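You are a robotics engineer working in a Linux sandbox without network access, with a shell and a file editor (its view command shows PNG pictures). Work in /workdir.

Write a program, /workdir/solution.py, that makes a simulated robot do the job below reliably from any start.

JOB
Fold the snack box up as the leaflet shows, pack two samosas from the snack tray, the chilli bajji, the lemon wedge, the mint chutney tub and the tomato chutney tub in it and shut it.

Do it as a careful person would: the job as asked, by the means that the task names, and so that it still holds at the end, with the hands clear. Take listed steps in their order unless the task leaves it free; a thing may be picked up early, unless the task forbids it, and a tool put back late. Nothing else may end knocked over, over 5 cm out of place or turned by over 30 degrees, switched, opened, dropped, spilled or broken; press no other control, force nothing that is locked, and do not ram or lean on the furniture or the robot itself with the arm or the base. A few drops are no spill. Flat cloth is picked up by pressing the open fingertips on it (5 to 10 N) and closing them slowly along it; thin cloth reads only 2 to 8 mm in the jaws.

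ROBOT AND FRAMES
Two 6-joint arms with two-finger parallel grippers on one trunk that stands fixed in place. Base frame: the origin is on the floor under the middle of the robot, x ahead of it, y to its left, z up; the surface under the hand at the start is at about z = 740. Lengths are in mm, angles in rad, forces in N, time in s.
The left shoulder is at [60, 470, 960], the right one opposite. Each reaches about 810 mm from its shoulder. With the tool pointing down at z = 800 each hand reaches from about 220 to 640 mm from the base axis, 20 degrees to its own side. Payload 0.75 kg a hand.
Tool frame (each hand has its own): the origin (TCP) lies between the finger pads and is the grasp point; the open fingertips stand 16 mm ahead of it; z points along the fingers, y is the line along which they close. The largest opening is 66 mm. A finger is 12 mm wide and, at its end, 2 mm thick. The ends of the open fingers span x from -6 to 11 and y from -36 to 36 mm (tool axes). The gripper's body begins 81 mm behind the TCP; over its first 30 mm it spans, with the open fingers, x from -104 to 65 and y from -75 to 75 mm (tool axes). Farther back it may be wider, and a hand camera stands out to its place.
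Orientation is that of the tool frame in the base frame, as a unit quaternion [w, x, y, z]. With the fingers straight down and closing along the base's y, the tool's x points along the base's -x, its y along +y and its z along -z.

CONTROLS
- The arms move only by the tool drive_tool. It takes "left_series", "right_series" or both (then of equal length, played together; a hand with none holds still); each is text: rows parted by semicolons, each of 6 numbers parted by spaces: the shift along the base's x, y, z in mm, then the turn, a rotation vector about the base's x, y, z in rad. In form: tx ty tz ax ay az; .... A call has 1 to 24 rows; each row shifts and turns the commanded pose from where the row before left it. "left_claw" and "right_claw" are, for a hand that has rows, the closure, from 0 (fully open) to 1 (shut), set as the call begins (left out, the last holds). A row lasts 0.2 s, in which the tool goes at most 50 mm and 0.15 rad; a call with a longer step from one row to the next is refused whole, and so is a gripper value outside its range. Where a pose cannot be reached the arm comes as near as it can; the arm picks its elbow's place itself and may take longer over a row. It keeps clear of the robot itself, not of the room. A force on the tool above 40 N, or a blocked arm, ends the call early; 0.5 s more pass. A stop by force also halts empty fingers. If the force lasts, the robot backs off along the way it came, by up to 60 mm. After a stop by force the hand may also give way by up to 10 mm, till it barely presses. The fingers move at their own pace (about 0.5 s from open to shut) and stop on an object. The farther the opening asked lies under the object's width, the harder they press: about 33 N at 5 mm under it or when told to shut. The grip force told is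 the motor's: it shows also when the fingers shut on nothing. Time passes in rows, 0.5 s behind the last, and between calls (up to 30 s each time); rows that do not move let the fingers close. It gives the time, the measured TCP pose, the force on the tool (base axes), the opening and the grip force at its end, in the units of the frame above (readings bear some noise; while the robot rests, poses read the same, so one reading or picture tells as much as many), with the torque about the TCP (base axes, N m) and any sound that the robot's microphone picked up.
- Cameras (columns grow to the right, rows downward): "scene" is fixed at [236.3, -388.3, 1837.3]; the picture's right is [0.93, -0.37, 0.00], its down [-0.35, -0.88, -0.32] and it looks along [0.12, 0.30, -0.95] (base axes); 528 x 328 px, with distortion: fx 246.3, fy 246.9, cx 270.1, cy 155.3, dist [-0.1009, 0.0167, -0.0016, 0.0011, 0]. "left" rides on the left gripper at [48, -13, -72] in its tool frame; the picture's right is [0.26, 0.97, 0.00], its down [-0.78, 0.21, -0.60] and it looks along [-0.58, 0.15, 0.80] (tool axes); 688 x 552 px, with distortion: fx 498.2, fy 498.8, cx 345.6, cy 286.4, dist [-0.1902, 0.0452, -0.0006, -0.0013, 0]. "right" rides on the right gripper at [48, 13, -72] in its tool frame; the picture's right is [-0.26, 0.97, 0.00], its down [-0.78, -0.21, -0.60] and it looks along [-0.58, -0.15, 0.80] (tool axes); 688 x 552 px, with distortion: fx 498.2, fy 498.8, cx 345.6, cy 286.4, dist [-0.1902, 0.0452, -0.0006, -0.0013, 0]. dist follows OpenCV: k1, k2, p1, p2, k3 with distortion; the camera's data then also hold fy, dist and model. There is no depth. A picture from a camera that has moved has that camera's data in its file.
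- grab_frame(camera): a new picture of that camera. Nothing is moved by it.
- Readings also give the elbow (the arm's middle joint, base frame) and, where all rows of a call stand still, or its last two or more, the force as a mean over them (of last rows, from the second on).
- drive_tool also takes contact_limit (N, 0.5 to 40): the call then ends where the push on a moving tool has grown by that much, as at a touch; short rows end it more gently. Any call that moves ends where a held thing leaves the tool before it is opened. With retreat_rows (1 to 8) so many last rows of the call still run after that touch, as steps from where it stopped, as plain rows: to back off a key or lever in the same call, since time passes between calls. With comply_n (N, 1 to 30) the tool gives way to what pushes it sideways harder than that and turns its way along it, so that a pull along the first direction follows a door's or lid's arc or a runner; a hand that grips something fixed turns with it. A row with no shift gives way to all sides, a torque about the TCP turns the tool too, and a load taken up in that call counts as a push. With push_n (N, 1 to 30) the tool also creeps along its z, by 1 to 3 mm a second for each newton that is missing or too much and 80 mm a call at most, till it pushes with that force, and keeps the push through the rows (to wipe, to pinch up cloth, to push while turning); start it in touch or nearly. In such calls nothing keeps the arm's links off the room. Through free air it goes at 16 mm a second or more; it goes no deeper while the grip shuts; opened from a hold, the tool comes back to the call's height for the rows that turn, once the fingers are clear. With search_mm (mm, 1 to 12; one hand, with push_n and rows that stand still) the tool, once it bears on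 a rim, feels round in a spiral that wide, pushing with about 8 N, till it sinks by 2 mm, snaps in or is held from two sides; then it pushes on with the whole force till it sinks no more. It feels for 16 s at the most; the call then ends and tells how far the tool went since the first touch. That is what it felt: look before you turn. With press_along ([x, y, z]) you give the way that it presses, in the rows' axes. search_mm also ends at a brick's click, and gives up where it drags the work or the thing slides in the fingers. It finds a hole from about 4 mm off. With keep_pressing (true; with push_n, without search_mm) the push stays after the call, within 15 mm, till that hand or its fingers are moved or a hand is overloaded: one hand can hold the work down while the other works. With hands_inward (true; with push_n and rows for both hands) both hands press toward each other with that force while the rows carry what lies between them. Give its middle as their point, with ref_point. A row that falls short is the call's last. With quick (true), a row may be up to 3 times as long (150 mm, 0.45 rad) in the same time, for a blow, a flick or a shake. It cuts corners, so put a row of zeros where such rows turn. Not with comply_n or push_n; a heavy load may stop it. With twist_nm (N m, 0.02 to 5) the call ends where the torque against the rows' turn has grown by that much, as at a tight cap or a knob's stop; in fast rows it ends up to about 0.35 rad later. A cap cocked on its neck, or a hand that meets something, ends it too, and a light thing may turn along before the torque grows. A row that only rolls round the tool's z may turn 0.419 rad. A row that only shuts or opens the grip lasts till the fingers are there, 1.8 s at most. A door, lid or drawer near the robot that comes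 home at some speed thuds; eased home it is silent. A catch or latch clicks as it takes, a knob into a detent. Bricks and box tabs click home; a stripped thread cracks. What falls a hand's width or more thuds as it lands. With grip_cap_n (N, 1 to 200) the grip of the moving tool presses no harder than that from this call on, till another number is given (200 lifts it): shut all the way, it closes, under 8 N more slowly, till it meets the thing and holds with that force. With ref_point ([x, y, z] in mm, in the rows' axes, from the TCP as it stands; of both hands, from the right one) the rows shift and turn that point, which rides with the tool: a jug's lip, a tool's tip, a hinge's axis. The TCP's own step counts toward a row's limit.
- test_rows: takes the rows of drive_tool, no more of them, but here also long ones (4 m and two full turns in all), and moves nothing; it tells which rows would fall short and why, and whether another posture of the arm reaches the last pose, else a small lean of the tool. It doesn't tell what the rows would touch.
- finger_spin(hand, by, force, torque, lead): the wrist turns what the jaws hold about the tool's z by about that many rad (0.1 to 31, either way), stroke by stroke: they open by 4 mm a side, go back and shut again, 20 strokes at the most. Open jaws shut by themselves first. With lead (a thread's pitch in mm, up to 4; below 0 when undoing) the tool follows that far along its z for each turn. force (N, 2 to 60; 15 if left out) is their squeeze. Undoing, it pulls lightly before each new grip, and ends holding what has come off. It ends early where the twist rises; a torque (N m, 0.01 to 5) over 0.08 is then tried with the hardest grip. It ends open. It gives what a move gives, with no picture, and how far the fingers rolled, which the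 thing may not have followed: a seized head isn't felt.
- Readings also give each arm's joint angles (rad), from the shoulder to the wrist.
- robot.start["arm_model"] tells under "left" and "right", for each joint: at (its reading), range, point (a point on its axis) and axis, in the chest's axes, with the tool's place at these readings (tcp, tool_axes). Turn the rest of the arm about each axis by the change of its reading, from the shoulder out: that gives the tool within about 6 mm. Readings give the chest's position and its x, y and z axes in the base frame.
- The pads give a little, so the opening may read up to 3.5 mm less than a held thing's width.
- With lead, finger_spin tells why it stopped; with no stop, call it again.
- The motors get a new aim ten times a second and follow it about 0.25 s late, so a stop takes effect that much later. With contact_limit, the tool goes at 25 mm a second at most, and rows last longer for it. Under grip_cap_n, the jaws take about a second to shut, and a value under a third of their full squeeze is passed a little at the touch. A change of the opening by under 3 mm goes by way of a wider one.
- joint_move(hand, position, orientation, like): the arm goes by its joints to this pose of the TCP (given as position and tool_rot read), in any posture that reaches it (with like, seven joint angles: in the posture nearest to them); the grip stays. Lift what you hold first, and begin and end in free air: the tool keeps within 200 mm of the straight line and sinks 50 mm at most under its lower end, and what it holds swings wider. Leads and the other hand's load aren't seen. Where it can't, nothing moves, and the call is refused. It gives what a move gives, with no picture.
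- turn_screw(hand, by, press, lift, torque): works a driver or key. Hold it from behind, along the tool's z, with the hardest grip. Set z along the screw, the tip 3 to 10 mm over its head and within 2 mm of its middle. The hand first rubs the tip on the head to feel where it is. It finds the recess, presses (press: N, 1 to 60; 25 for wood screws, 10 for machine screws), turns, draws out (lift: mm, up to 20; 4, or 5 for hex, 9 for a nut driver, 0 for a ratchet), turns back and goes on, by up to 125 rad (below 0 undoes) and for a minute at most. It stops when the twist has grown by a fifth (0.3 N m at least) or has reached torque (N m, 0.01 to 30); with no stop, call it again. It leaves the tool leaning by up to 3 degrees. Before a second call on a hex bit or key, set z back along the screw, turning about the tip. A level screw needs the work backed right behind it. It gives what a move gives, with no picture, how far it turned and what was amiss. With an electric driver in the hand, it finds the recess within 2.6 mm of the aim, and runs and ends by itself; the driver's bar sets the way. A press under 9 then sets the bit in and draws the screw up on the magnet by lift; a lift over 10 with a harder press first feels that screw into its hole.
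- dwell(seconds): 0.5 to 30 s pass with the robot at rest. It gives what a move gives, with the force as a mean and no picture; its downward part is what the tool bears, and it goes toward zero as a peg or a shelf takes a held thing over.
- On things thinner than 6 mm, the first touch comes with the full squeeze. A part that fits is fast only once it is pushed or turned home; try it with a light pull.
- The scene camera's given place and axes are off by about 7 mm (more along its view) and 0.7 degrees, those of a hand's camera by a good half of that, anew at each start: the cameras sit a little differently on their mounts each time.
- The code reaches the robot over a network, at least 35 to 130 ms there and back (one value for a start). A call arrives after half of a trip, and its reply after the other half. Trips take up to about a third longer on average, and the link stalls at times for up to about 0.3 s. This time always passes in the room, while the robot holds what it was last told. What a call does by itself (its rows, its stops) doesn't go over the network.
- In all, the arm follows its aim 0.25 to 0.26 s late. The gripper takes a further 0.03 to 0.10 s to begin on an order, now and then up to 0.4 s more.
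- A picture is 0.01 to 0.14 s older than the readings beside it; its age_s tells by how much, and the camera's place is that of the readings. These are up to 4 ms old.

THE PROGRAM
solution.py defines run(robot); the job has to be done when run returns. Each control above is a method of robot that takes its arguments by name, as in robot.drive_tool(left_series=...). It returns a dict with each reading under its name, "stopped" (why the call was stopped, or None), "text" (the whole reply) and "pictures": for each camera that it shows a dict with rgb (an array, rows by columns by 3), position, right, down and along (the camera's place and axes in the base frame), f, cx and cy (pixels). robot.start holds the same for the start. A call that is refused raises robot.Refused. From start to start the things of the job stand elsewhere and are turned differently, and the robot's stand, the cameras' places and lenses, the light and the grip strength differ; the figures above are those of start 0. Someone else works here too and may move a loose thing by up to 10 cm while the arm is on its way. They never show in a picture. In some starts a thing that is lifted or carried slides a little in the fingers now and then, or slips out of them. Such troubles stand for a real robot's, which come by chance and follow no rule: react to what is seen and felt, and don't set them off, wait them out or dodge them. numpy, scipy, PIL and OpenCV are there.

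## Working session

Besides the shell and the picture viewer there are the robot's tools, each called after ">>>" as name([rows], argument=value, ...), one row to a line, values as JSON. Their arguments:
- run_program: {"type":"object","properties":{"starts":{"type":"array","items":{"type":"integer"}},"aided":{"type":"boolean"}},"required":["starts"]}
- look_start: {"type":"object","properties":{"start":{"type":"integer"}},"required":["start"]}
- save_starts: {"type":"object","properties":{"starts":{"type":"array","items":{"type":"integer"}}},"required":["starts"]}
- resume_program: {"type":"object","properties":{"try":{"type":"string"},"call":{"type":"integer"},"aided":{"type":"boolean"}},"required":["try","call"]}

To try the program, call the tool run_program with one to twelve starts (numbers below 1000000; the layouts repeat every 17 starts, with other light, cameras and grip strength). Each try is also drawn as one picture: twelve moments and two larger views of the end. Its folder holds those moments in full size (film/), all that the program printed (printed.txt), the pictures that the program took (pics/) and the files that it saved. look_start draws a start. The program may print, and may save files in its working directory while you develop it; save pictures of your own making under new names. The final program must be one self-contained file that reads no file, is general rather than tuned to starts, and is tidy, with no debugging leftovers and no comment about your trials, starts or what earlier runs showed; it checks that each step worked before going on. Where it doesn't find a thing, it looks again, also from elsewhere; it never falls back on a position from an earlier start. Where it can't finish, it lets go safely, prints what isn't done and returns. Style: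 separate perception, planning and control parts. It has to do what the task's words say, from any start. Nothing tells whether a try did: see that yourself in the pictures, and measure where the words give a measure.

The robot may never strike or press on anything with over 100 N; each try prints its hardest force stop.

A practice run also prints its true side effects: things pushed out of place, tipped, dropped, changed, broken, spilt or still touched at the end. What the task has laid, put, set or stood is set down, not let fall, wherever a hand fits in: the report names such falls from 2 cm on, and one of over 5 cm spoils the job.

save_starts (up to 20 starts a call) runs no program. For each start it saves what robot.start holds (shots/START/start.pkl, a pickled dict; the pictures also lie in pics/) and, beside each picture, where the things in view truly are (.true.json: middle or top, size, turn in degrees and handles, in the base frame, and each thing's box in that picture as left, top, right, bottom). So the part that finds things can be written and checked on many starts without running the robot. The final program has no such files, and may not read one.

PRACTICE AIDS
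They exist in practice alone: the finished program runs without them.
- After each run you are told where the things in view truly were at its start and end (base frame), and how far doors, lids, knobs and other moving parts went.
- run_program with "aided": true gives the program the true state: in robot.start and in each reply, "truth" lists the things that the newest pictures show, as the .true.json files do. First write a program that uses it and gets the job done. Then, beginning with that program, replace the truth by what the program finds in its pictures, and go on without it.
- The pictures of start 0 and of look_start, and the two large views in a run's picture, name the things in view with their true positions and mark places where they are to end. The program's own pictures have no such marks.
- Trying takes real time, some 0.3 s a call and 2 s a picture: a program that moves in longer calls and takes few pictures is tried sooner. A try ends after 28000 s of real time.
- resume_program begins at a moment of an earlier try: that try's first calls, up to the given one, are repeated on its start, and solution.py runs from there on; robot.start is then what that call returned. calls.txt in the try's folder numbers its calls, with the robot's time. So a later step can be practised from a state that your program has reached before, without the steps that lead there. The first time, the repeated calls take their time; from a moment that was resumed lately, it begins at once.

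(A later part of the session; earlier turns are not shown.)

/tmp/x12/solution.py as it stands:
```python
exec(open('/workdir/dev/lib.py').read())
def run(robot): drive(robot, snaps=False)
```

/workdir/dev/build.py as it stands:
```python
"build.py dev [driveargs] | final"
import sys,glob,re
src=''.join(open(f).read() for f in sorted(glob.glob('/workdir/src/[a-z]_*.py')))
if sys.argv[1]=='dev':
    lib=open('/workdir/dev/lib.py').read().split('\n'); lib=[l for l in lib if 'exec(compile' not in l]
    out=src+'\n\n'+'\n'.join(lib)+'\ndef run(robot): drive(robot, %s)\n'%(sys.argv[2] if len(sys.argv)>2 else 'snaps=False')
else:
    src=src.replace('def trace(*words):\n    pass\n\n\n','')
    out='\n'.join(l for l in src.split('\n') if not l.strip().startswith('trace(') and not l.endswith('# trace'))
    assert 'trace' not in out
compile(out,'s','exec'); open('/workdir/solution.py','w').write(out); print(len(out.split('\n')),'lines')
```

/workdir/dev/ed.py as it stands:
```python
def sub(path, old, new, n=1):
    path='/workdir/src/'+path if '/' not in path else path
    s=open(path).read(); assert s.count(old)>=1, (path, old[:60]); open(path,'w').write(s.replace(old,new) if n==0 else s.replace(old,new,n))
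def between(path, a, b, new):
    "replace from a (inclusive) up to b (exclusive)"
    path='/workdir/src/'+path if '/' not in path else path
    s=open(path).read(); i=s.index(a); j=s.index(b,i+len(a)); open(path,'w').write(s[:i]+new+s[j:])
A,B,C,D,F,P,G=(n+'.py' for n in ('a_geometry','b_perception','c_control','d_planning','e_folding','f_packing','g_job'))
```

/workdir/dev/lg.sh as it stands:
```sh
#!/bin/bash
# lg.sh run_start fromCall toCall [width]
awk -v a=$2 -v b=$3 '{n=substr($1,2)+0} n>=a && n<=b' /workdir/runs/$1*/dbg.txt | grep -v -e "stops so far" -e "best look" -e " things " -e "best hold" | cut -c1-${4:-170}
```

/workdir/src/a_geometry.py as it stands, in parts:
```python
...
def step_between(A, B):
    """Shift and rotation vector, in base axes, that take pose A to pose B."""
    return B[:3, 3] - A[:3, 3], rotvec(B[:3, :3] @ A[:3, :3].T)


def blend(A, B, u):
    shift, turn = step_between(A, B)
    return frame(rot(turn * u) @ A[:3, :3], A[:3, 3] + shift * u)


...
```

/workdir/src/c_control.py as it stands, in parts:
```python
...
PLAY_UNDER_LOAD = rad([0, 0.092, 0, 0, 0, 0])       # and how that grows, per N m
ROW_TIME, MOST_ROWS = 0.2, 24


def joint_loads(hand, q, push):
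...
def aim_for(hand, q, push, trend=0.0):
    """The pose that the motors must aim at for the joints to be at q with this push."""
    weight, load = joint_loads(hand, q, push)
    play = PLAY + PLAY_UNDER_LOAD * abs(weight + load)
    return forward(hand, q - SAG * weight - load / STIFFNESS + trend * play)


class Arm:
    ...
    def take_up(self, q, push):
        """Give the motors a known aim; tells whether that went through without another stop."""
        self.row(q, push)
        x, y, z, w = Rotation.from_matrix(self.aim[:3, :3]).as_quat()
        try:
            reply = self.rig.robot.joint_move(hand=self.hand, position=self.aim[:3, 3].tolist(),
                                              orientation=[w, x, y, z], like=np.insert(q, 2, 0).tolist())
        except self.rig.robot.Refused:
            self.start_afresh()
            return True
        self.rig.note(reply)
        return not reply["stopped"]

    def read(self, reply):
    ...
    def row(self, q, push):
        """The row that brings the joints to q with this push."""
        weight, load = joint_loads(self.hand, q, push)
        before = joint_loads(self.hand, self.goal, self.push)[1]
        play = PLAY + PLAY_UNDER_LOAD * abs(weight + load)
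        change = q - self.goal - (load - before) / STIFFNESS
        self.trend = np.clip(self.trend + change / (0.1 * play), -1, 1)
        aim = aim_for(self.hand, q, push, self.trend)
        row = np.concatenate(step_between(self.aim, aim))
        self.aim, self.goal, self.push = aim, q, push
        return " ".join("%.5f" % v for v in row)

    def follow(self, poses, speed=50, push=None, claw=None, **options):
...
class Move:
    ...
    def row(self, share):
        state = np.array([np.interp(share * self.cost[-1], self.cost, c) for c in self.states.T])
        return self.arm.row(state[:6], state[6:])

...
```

```bash
cd /workdir; echo ---51; bash dev/lg.sh 074_start51 398 416 200; echo ---52; bash dev/lg.sh 074_start52 420 450 200; echo ---54; bash dev/lg.sh 074_start54 596 640 200; echo ---71;  bash dev/lg.sh 074_start71 55 90 200; grep -n -i "moved\|someone\|push" runs/074_start52*/printed.txt | head; ls runs/074_start52*
```

```text
---51
[401]    ! stopped in row 1 (right hand): the held thing left the tool; the commanded pose is now the measured one
[402]    ! stopped (right hand): the held thing left the tool; the commanded pose is now the measured one
[406]    ! stopped in row 1 (right hand): the held thing left the tool; the commanded pose is now the measured one
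[408] TROUBLE an arm was held up (stopped in row 1 (right hand): the held thing left the tool; the commanded pose is now the measured one)
---52
[420] look l 40/45 at 368 38 91 err 0.1 1.2 -1.2  | 
[420] ==== STEP 15 pack a mint chutney tub wall 1849 cpu 30
[421] best move the mint chutney tub room 7 cost 0.00
[423] best move the mint chutney tub room 7 cost 0.15
[423] best carry the mint chutney tub room 12 cost 3.31
[427] gripped r [-400.  -79.    6.] lag [ 1.6 -4.2  2.2] ex [ 0. -1.  2.] w 0.0 sq 0
[428] TROUBLE the mint chutney tub is not between the jaws
[439] look l 93/100 at 368 34 92 err -3.3 1.3 -0.7 b=35 | 
[439] look r 126/131 at 368 34 92 err -3.3 1.3 -0.7  | 
[439] best move the mint chutney tub room 7 cost 0.00
[441] best move the mint chutney tub room 7 cost 0.15
[443] best move the mint chutney tub room 7 cost 0.15
[443] best carry the mint chutney tub room 12 cost 2.60
[448] gripped r [-473. -127.    6.] lag [ 0.2 -3.7  2.3] ex [ 0. -1.  2.] w 44.9 sq 7
---54
[596] look l 36/45 at 392 -13 89 err 1.2 4.0 1.3  | 
[596] ==== STEP 15 pack a mint chutney tub wall 2404 cpu 46
[597] best move the mint chutney tub room 7 cost 0.00
[599] best move the mint chutney tub room 7 cost 0.09
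[599] best carry the mint chutney tub room 12 cost 3.65
[605] gripped r [-524.   56.    7.] lag [ 0.3 -2.3  1.3] ex [0. 0. 4.] w 0.0 sq 0
[606] TROUBLE the mint chutney tub is not between the jaws
[617] look l 91/104 at 393 -13 89 err 0.8 3.5 1.1 bear+=88 bear-=87 | 
[617] look r 109/116 at 393 -13 89 err 0.8 3.5 1.1  | 
[617] best move the mint chutney tub room 7 cost 0.00
[619] TROUBLE the mint chutney tub is not where it was
[630] look l 101/107 at 393 -13 89 err 1.0 3.4 1.2 wing-=95 | 
[630] look r 113/118 at 393 -13 89 err 1.0 3.4 1.2  | 
[632] best move the mint chutney tub room 7 cost 0.00
[634] best move the mint chutney tub room 7 cost 0.04
[634] best carry the mint chutney tub room 12 cost 3.10
[638] gripped r [-465.  -18.    8.] lag [-0.2 -0.9 -0.3] ex [ 0. -0. -0.] w 44.8 sq 8
---71
[62] tray [339.8 354.3] 111.0 [595. -55.]
[63] ==== STEP 2 fold the near side up wall 203 cpu 8
[63] best move the mint chutney tub room 7 cost 2.28
[65] best move the mint chutney tub room 7 cost 2.35
[65] best carry the mint chutney tub room 12 cost 0.66
[70] gripped r [  30. -231.    7.] lag [0.1 2.2 1.2] ex [0. 1. 4.] w 0.0 sq 25
[71] TROUBLE the mint chutney tub is not between the jaws
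[82] look l 161/167 at 431 -189 -61 err 0.4 2.0 0.1  | 
[82] look r 102/107 at 431 -189 -61 err 0.4 2.0 0.1  | 
[82] best move the mint chutney tub room 7 cost 2.28
[84] best move the mint chutney tub room 7 cost 2.30
[86] best move the mint chutney tub room 7 cost 2.37
[86] best carry the mint chutney tub room 12 cost 0.66
002.jpg
015.jpg
015_.jpg
015__.jpg
015___.jpg
015____.jpg
015_____.jpg
015______.jpg
015_______.jpg
016.jpg
017.jpg
020.jpg
022.jpg
041.jpg
041_.jpg
045.jpg
063.jpg
075.jpg
080.jpg
094.jpg
099.jpg
119.jpg
136.jpg
139.jpg
142.jpg
160.jpg
166.jpg
192.jpg
217.jpg
217_.jpg
221.jpg
240.jpg
256.jpg
259.jpg
262.jpg
282.jpg
287.jpg
299.jpg
311.jpg
323.jpg
339.jpg
353.jpg
356.jpg
370.jpg
372.jpg
387.jpg
389.jpg
404.jpg
406.jpg
420.jpg
423.jpg
439.jpg
439_.jpg
441.jpg
443.jpg
458.jpg
460.jpg
474.jpg
477.jpg
493.jpg
514.jpg
calls.txt
dbg.txt
film
film.png
pics
printed.txt
s00.pkl
s01.pkl
s02.pkl
s03.pkl
s04.pkl
s05.pkl
s06.pkl
s07.pkl
s08.pkl
s09.pkl
s10.pkl
s11.pkl
s12.pkl
s13.pkl
s14.pkl
s15.pkl
s16.pkl
s17.pkl
s18.pkl
solution.py
```

```bash
cd /workdir; bash dev/lg.sh 074_start51 380 425 200; sed -n 385,412p runs/074_start51*/calls.txt | cut -c1-220; cat runs/074_start52*/printed.txt | tail -30 | cut -c1-400
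```

```text
[382] over r [-235.  -76.  130.] lag [ 0.3 -1.9  1.2] ex [ 2.  0. -1.] w 36.3 sq 0
[384] level r [-239.  -72.  126.] lag [0.5 2.5 0.6] ex [0. 0. 1.] w 16.5 sq 2
[385]    ! stopped in row 1 (right hand): the held thing left the tool; the commanded pose is now the measured one
[386]    ! stopped (right hand): the held thing left the tool; the commanded pose is now the measured one
[388]    ! stopped (right hand): the held thing left the tool; the commanded pose is now the measured one
[390]    ! stopped (right hand): the held thing left the tool; the commanded pose is now the measured one
[392]    ! stopped (right hand): the held thing left the tool; the commanded pose is now the measured one
[396]    ! stopped in row 1 (right hand): the held thing left the tool; the commanded pose is now the measured one
[397]    ! stopped (right hand): the held thing left the tool; the commanded pose is now the measured one
[401]    ! stopped in row 1 (right hand): the held thing left the tool; the commanded pose is now the measured one
[402]    ! stopped (right hand): the held thing left the tool; the commanded pose is now the measured one
[406]    ! stopped in row 1 (right hand): the held thing left the tool; the commanded pose is now the measured one
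[408] TROUBLE an arm was held up (stopped in row 1 (right hand): the held thing left the tool; the commanded pose is now the measured one)
[422] look l 111/122 at 376 15 82 err -2.0 1.9 0.4 flap=-10 wing-=95 | lid=6 Lwing=99 Rwing=103
[422] look r 111/120 at 376 15 82 err -2.0 1.9 0.4  | 
[424] hold l [-20.   2.   4.] lag [ 0.4 -1.5 -0.2] ex [  0.   0. -26.] w 0.2 sq 16
385 944.0 s drive_tool
386 945.0 s joint_move
387 946.0 s dwell
388 946.9 s joint_move
389 948.5 s dwell
390 949.3 s joint_move
391 951.9 s dwell
392 952.8 s joint_move
393 956.4 s dwell
394 957.7 s joint_move
395 958.5 s joint_move
396 959.7 s drive_tool
397 960.8 s joint_move
398 961.9 s dwell
399 963.2 s joint_move
400 964.0 s joint_move
401 965.5 s drive_tool
402 966.5 s joint_move
403 967.6 s dwell
404 968.4 s joint_move
405 969.2 s joint_move
406 970.4 s drive_tool
407 971.7 s joint_move
408 973.0 s joint_move
409 976.5 s drive_tool
410 978.5 s drive_tool
411 979.2 s drive_tool
412 980.2 s drive_tool
```

```bash
cd /workdir; python - <<'E'
from PIL import Image
import glob
ims=[]
for s in (51,52,54,55,56,57,58,60,63,65,67,71):
    d=glob.glob('runs/074_start%d*'%s)[0]
    fs=sorted(glob.glob(d+'/film/*'))
    print(s,len(fs),fs[-1],Image.open(fs[-1]).size)
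print(Image.open(d+'/film.png').size)
E
```

```text
51 12 runs/074_start51/film/11_1350s.png (640, 400)
52 12 runs/074_start52/film/11_1245s.png (640, 400)
54 12 runs/074_start54/film/11_1712s.png (640, 400)
55 12 runs/074_start55/film/11_1220s.png (640, 400)
56 12 runs/074_start56/film/11_1474s.png (640, 400)
57 12 runs/074_start57/film/11_1241s.png (640, 400)
58 12 runs/074_start58/film/11_1391s.png (640, 400)
60 12 runs/074_start60/film/11_1304s.png (640, 400)
63 12 runs/074_start63/film/11_1336s.png (640, 400)
65 12 runs/074_start65/film/11_1245s.png (640, 400)
67 12 runs/074_start67/film/11_1381s.png (640, 400)
71 12 runs/074_start71/film/11_1764s.png (640, 400)
(1280, 1000)
```

```bash
cd /workdir; python - <<'E'
exec(open('dev/ed.py').read())
sub(C,'''ROW_TIME, MOST_ROWS = 0.2, 24
''','''ROW_TIME, MOST_ROWS = 0.2, 24
ROW_SHIFT, ROW_TURN = 49.0, 0.147                   # the most that one row may ask for
''')
sub(C,'''        """The row that brings the joints to q with this push."""
''','''        """The row that brings the joints to q with this push; what is too much is left to the next."""
''')
sub(C,'''        row = np.concatenate(step_between(self.aim, aim))
        self.aim, self.goal, self.push = aim, q, push
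        return " ".join("%.5f" % v for v in row)
''','''        shift, turn = step_between(self.aim, aim)
        share = 1 / max(1, np.linalg.norm(shift) / ROW_SHIFT, np.linalg.norm(turn) / ROW_TURN)
        self.aim, self.goal, self.push = blend(self.aim, aim, share), q, push
        return " ".join("%.5f" % v for v in share * np.r_[shift, turn])
''')
sub(C,'''        self.row(q, push)
        x, y, z, w''','''        self.row(q, push)
        self.aim = aim_for(self.hand, q, push, self.trend)
        x, y, z, w''')
E
sed -n 45,62p src/c_control.py; cat dev/dg.sh; time bash dev/dg.sh 17 2>&1 | tail -25
```

```text
        self.push = np.zeros(3)                     # force that the fingertips should exert
        self.trend = np.zeros(6)                    # the way each joint last went
        self.trust = 0                              # how often the aim has been checked

    def take_up(self, q, push):
        """Give the motors a known aim; tells whether that went through without another stop."""
        self.row(q, push)
        self.aim = aim_for(self.hand, q, push, self.trend)
        x, y, z, w = Rotation.from_matrix(self.aim[:3, :3]).as_quat()
        try:
            reply = self.rig.robot.joint_move(hand=self.hand, position=self.aim[:3, 3].tolist(),
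                                              orientation=[w, x, y, z], like=np.insert(q, 2, 0).tolist())
        except self.rig.robot.Refused:
            self.start_afresh()
            return True
        self.rig.note(reply)
        return not reply["stopped"]

/workdir/dev/dd.sh "$@" 2>&1 | grep -o -e "^[0-9]* [0-9]*s" -e "![lr]\[[0-9, ]*\] [A-Z0-9 :.-]*" -e "TROUBLE[^;]*"  -e "Error.*" -e "BRING[^;<]*" | tr '\n' ' ' | sed 's/ \([0-9]* [0-9]*s\) /\n\1 /g'
0 18s BRING [430.  30.] 90  BRING [365.  20.] 90 
1 18s BRING [430.  50.] 90  BRING [365.  30.] 90 
2 17s BRING [430.  20.] 90 
3 26s BRING [ 400. -270.] -42 BRING [ 390. -270.] -17 BRING [ 380. -195.] 7 BRING [ 360. -120.] 32 BRING [370. -75.] 56 BRING [390. -75.] 80 BRING [430.   0.] 96  BRING [380. -30.] 90  BRING [380.  20.] 90 
4 17s BRING [430.  20.] 90 
5 16s BRING [430.  20.] 90 
6 18s BRING [430.  20.] 90 
7 20s BRING [430. -40.] 90  BRING [365. -50.] 90  BRING [380.  20.] 90 
8 17s BRING [380.  20.] 96 
9 21s BRING [430. -20.] 90  BRING [365. -50.] 90  BRING [380.  20.] 90 
10 16s BRING [365.  20.] 84 
11 16s BRING [430.  20.] 90 
12 18s BRING [422.   0.] 90 
13 16s BRING [430.  20.] 90  BRING [380.   0.] 90 
14 18s BRING [430.  10.] 90 
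15 19s BRING [430.  20.] 90 
16 19s BRING [422.  60.] 90  BRING [380.  20.] 90  
real	2m41.267s
user	5m8.626s
sys	0m0.461s
```

View /workdir/runs/074_start54/film.png

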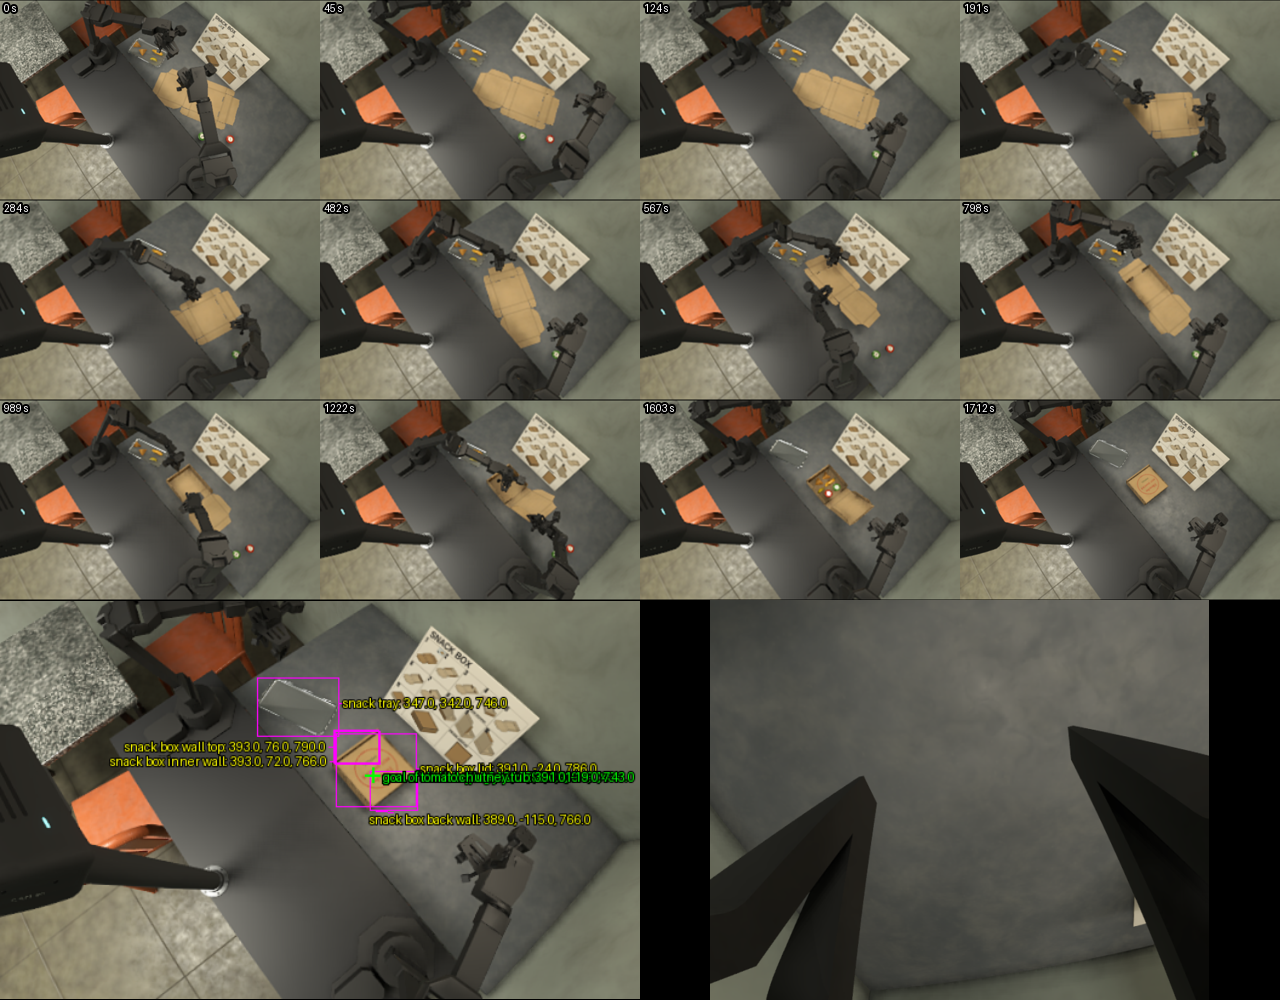

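```bash
cd /workdir; python dev/build.py final; wc -l solution.py; python -m py_compile solution.py && echo ok; grep -n "trace\|truth\|open(\|pickle\|dbg" solution.py | head; head -30 solution.py; cp solution.py dev/final_v1.py
```

```text
2914 lines
2913 solution.py
ok
"""Fold a roll-end snack box, pack it and shut it with two soft arms.

The file has five parts: geometry (arms, cameras, the box), perception, control,
planning (poses and paths) and the job itself.  Lengths are in mm, angles in rad
unless a name or a comment says degrees.
"""
from contextlib import contextmanager, suppress
from functools import cache, partial
from itertools import product

import cv2
import numpy as np
from scipy.ndimage import map_coordinates, minimum_filter
from scipy.optimize import least_squares
from scipy.spatial import ConvexHull, cKDTree
from scipy.spatial.transform import Rotation

# ======================================================================================
# Geometry
# ======================================================================================

HANDS = ("left", "right")
SIDE = {"left": -1, "right": 1}
OTHER = {"left": "right", "right": "left"}
TABLE_Z = 740.0
DECK_X = 170.0                  # the front of the robot's deck, under which flat card can pass
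COLUMN = 82.0                   # the radius of the column that carries the deck
EX, EY, EZ = np.eye(3)
NOTHING = np.zeros((0, 3))
rad = np.radians
```

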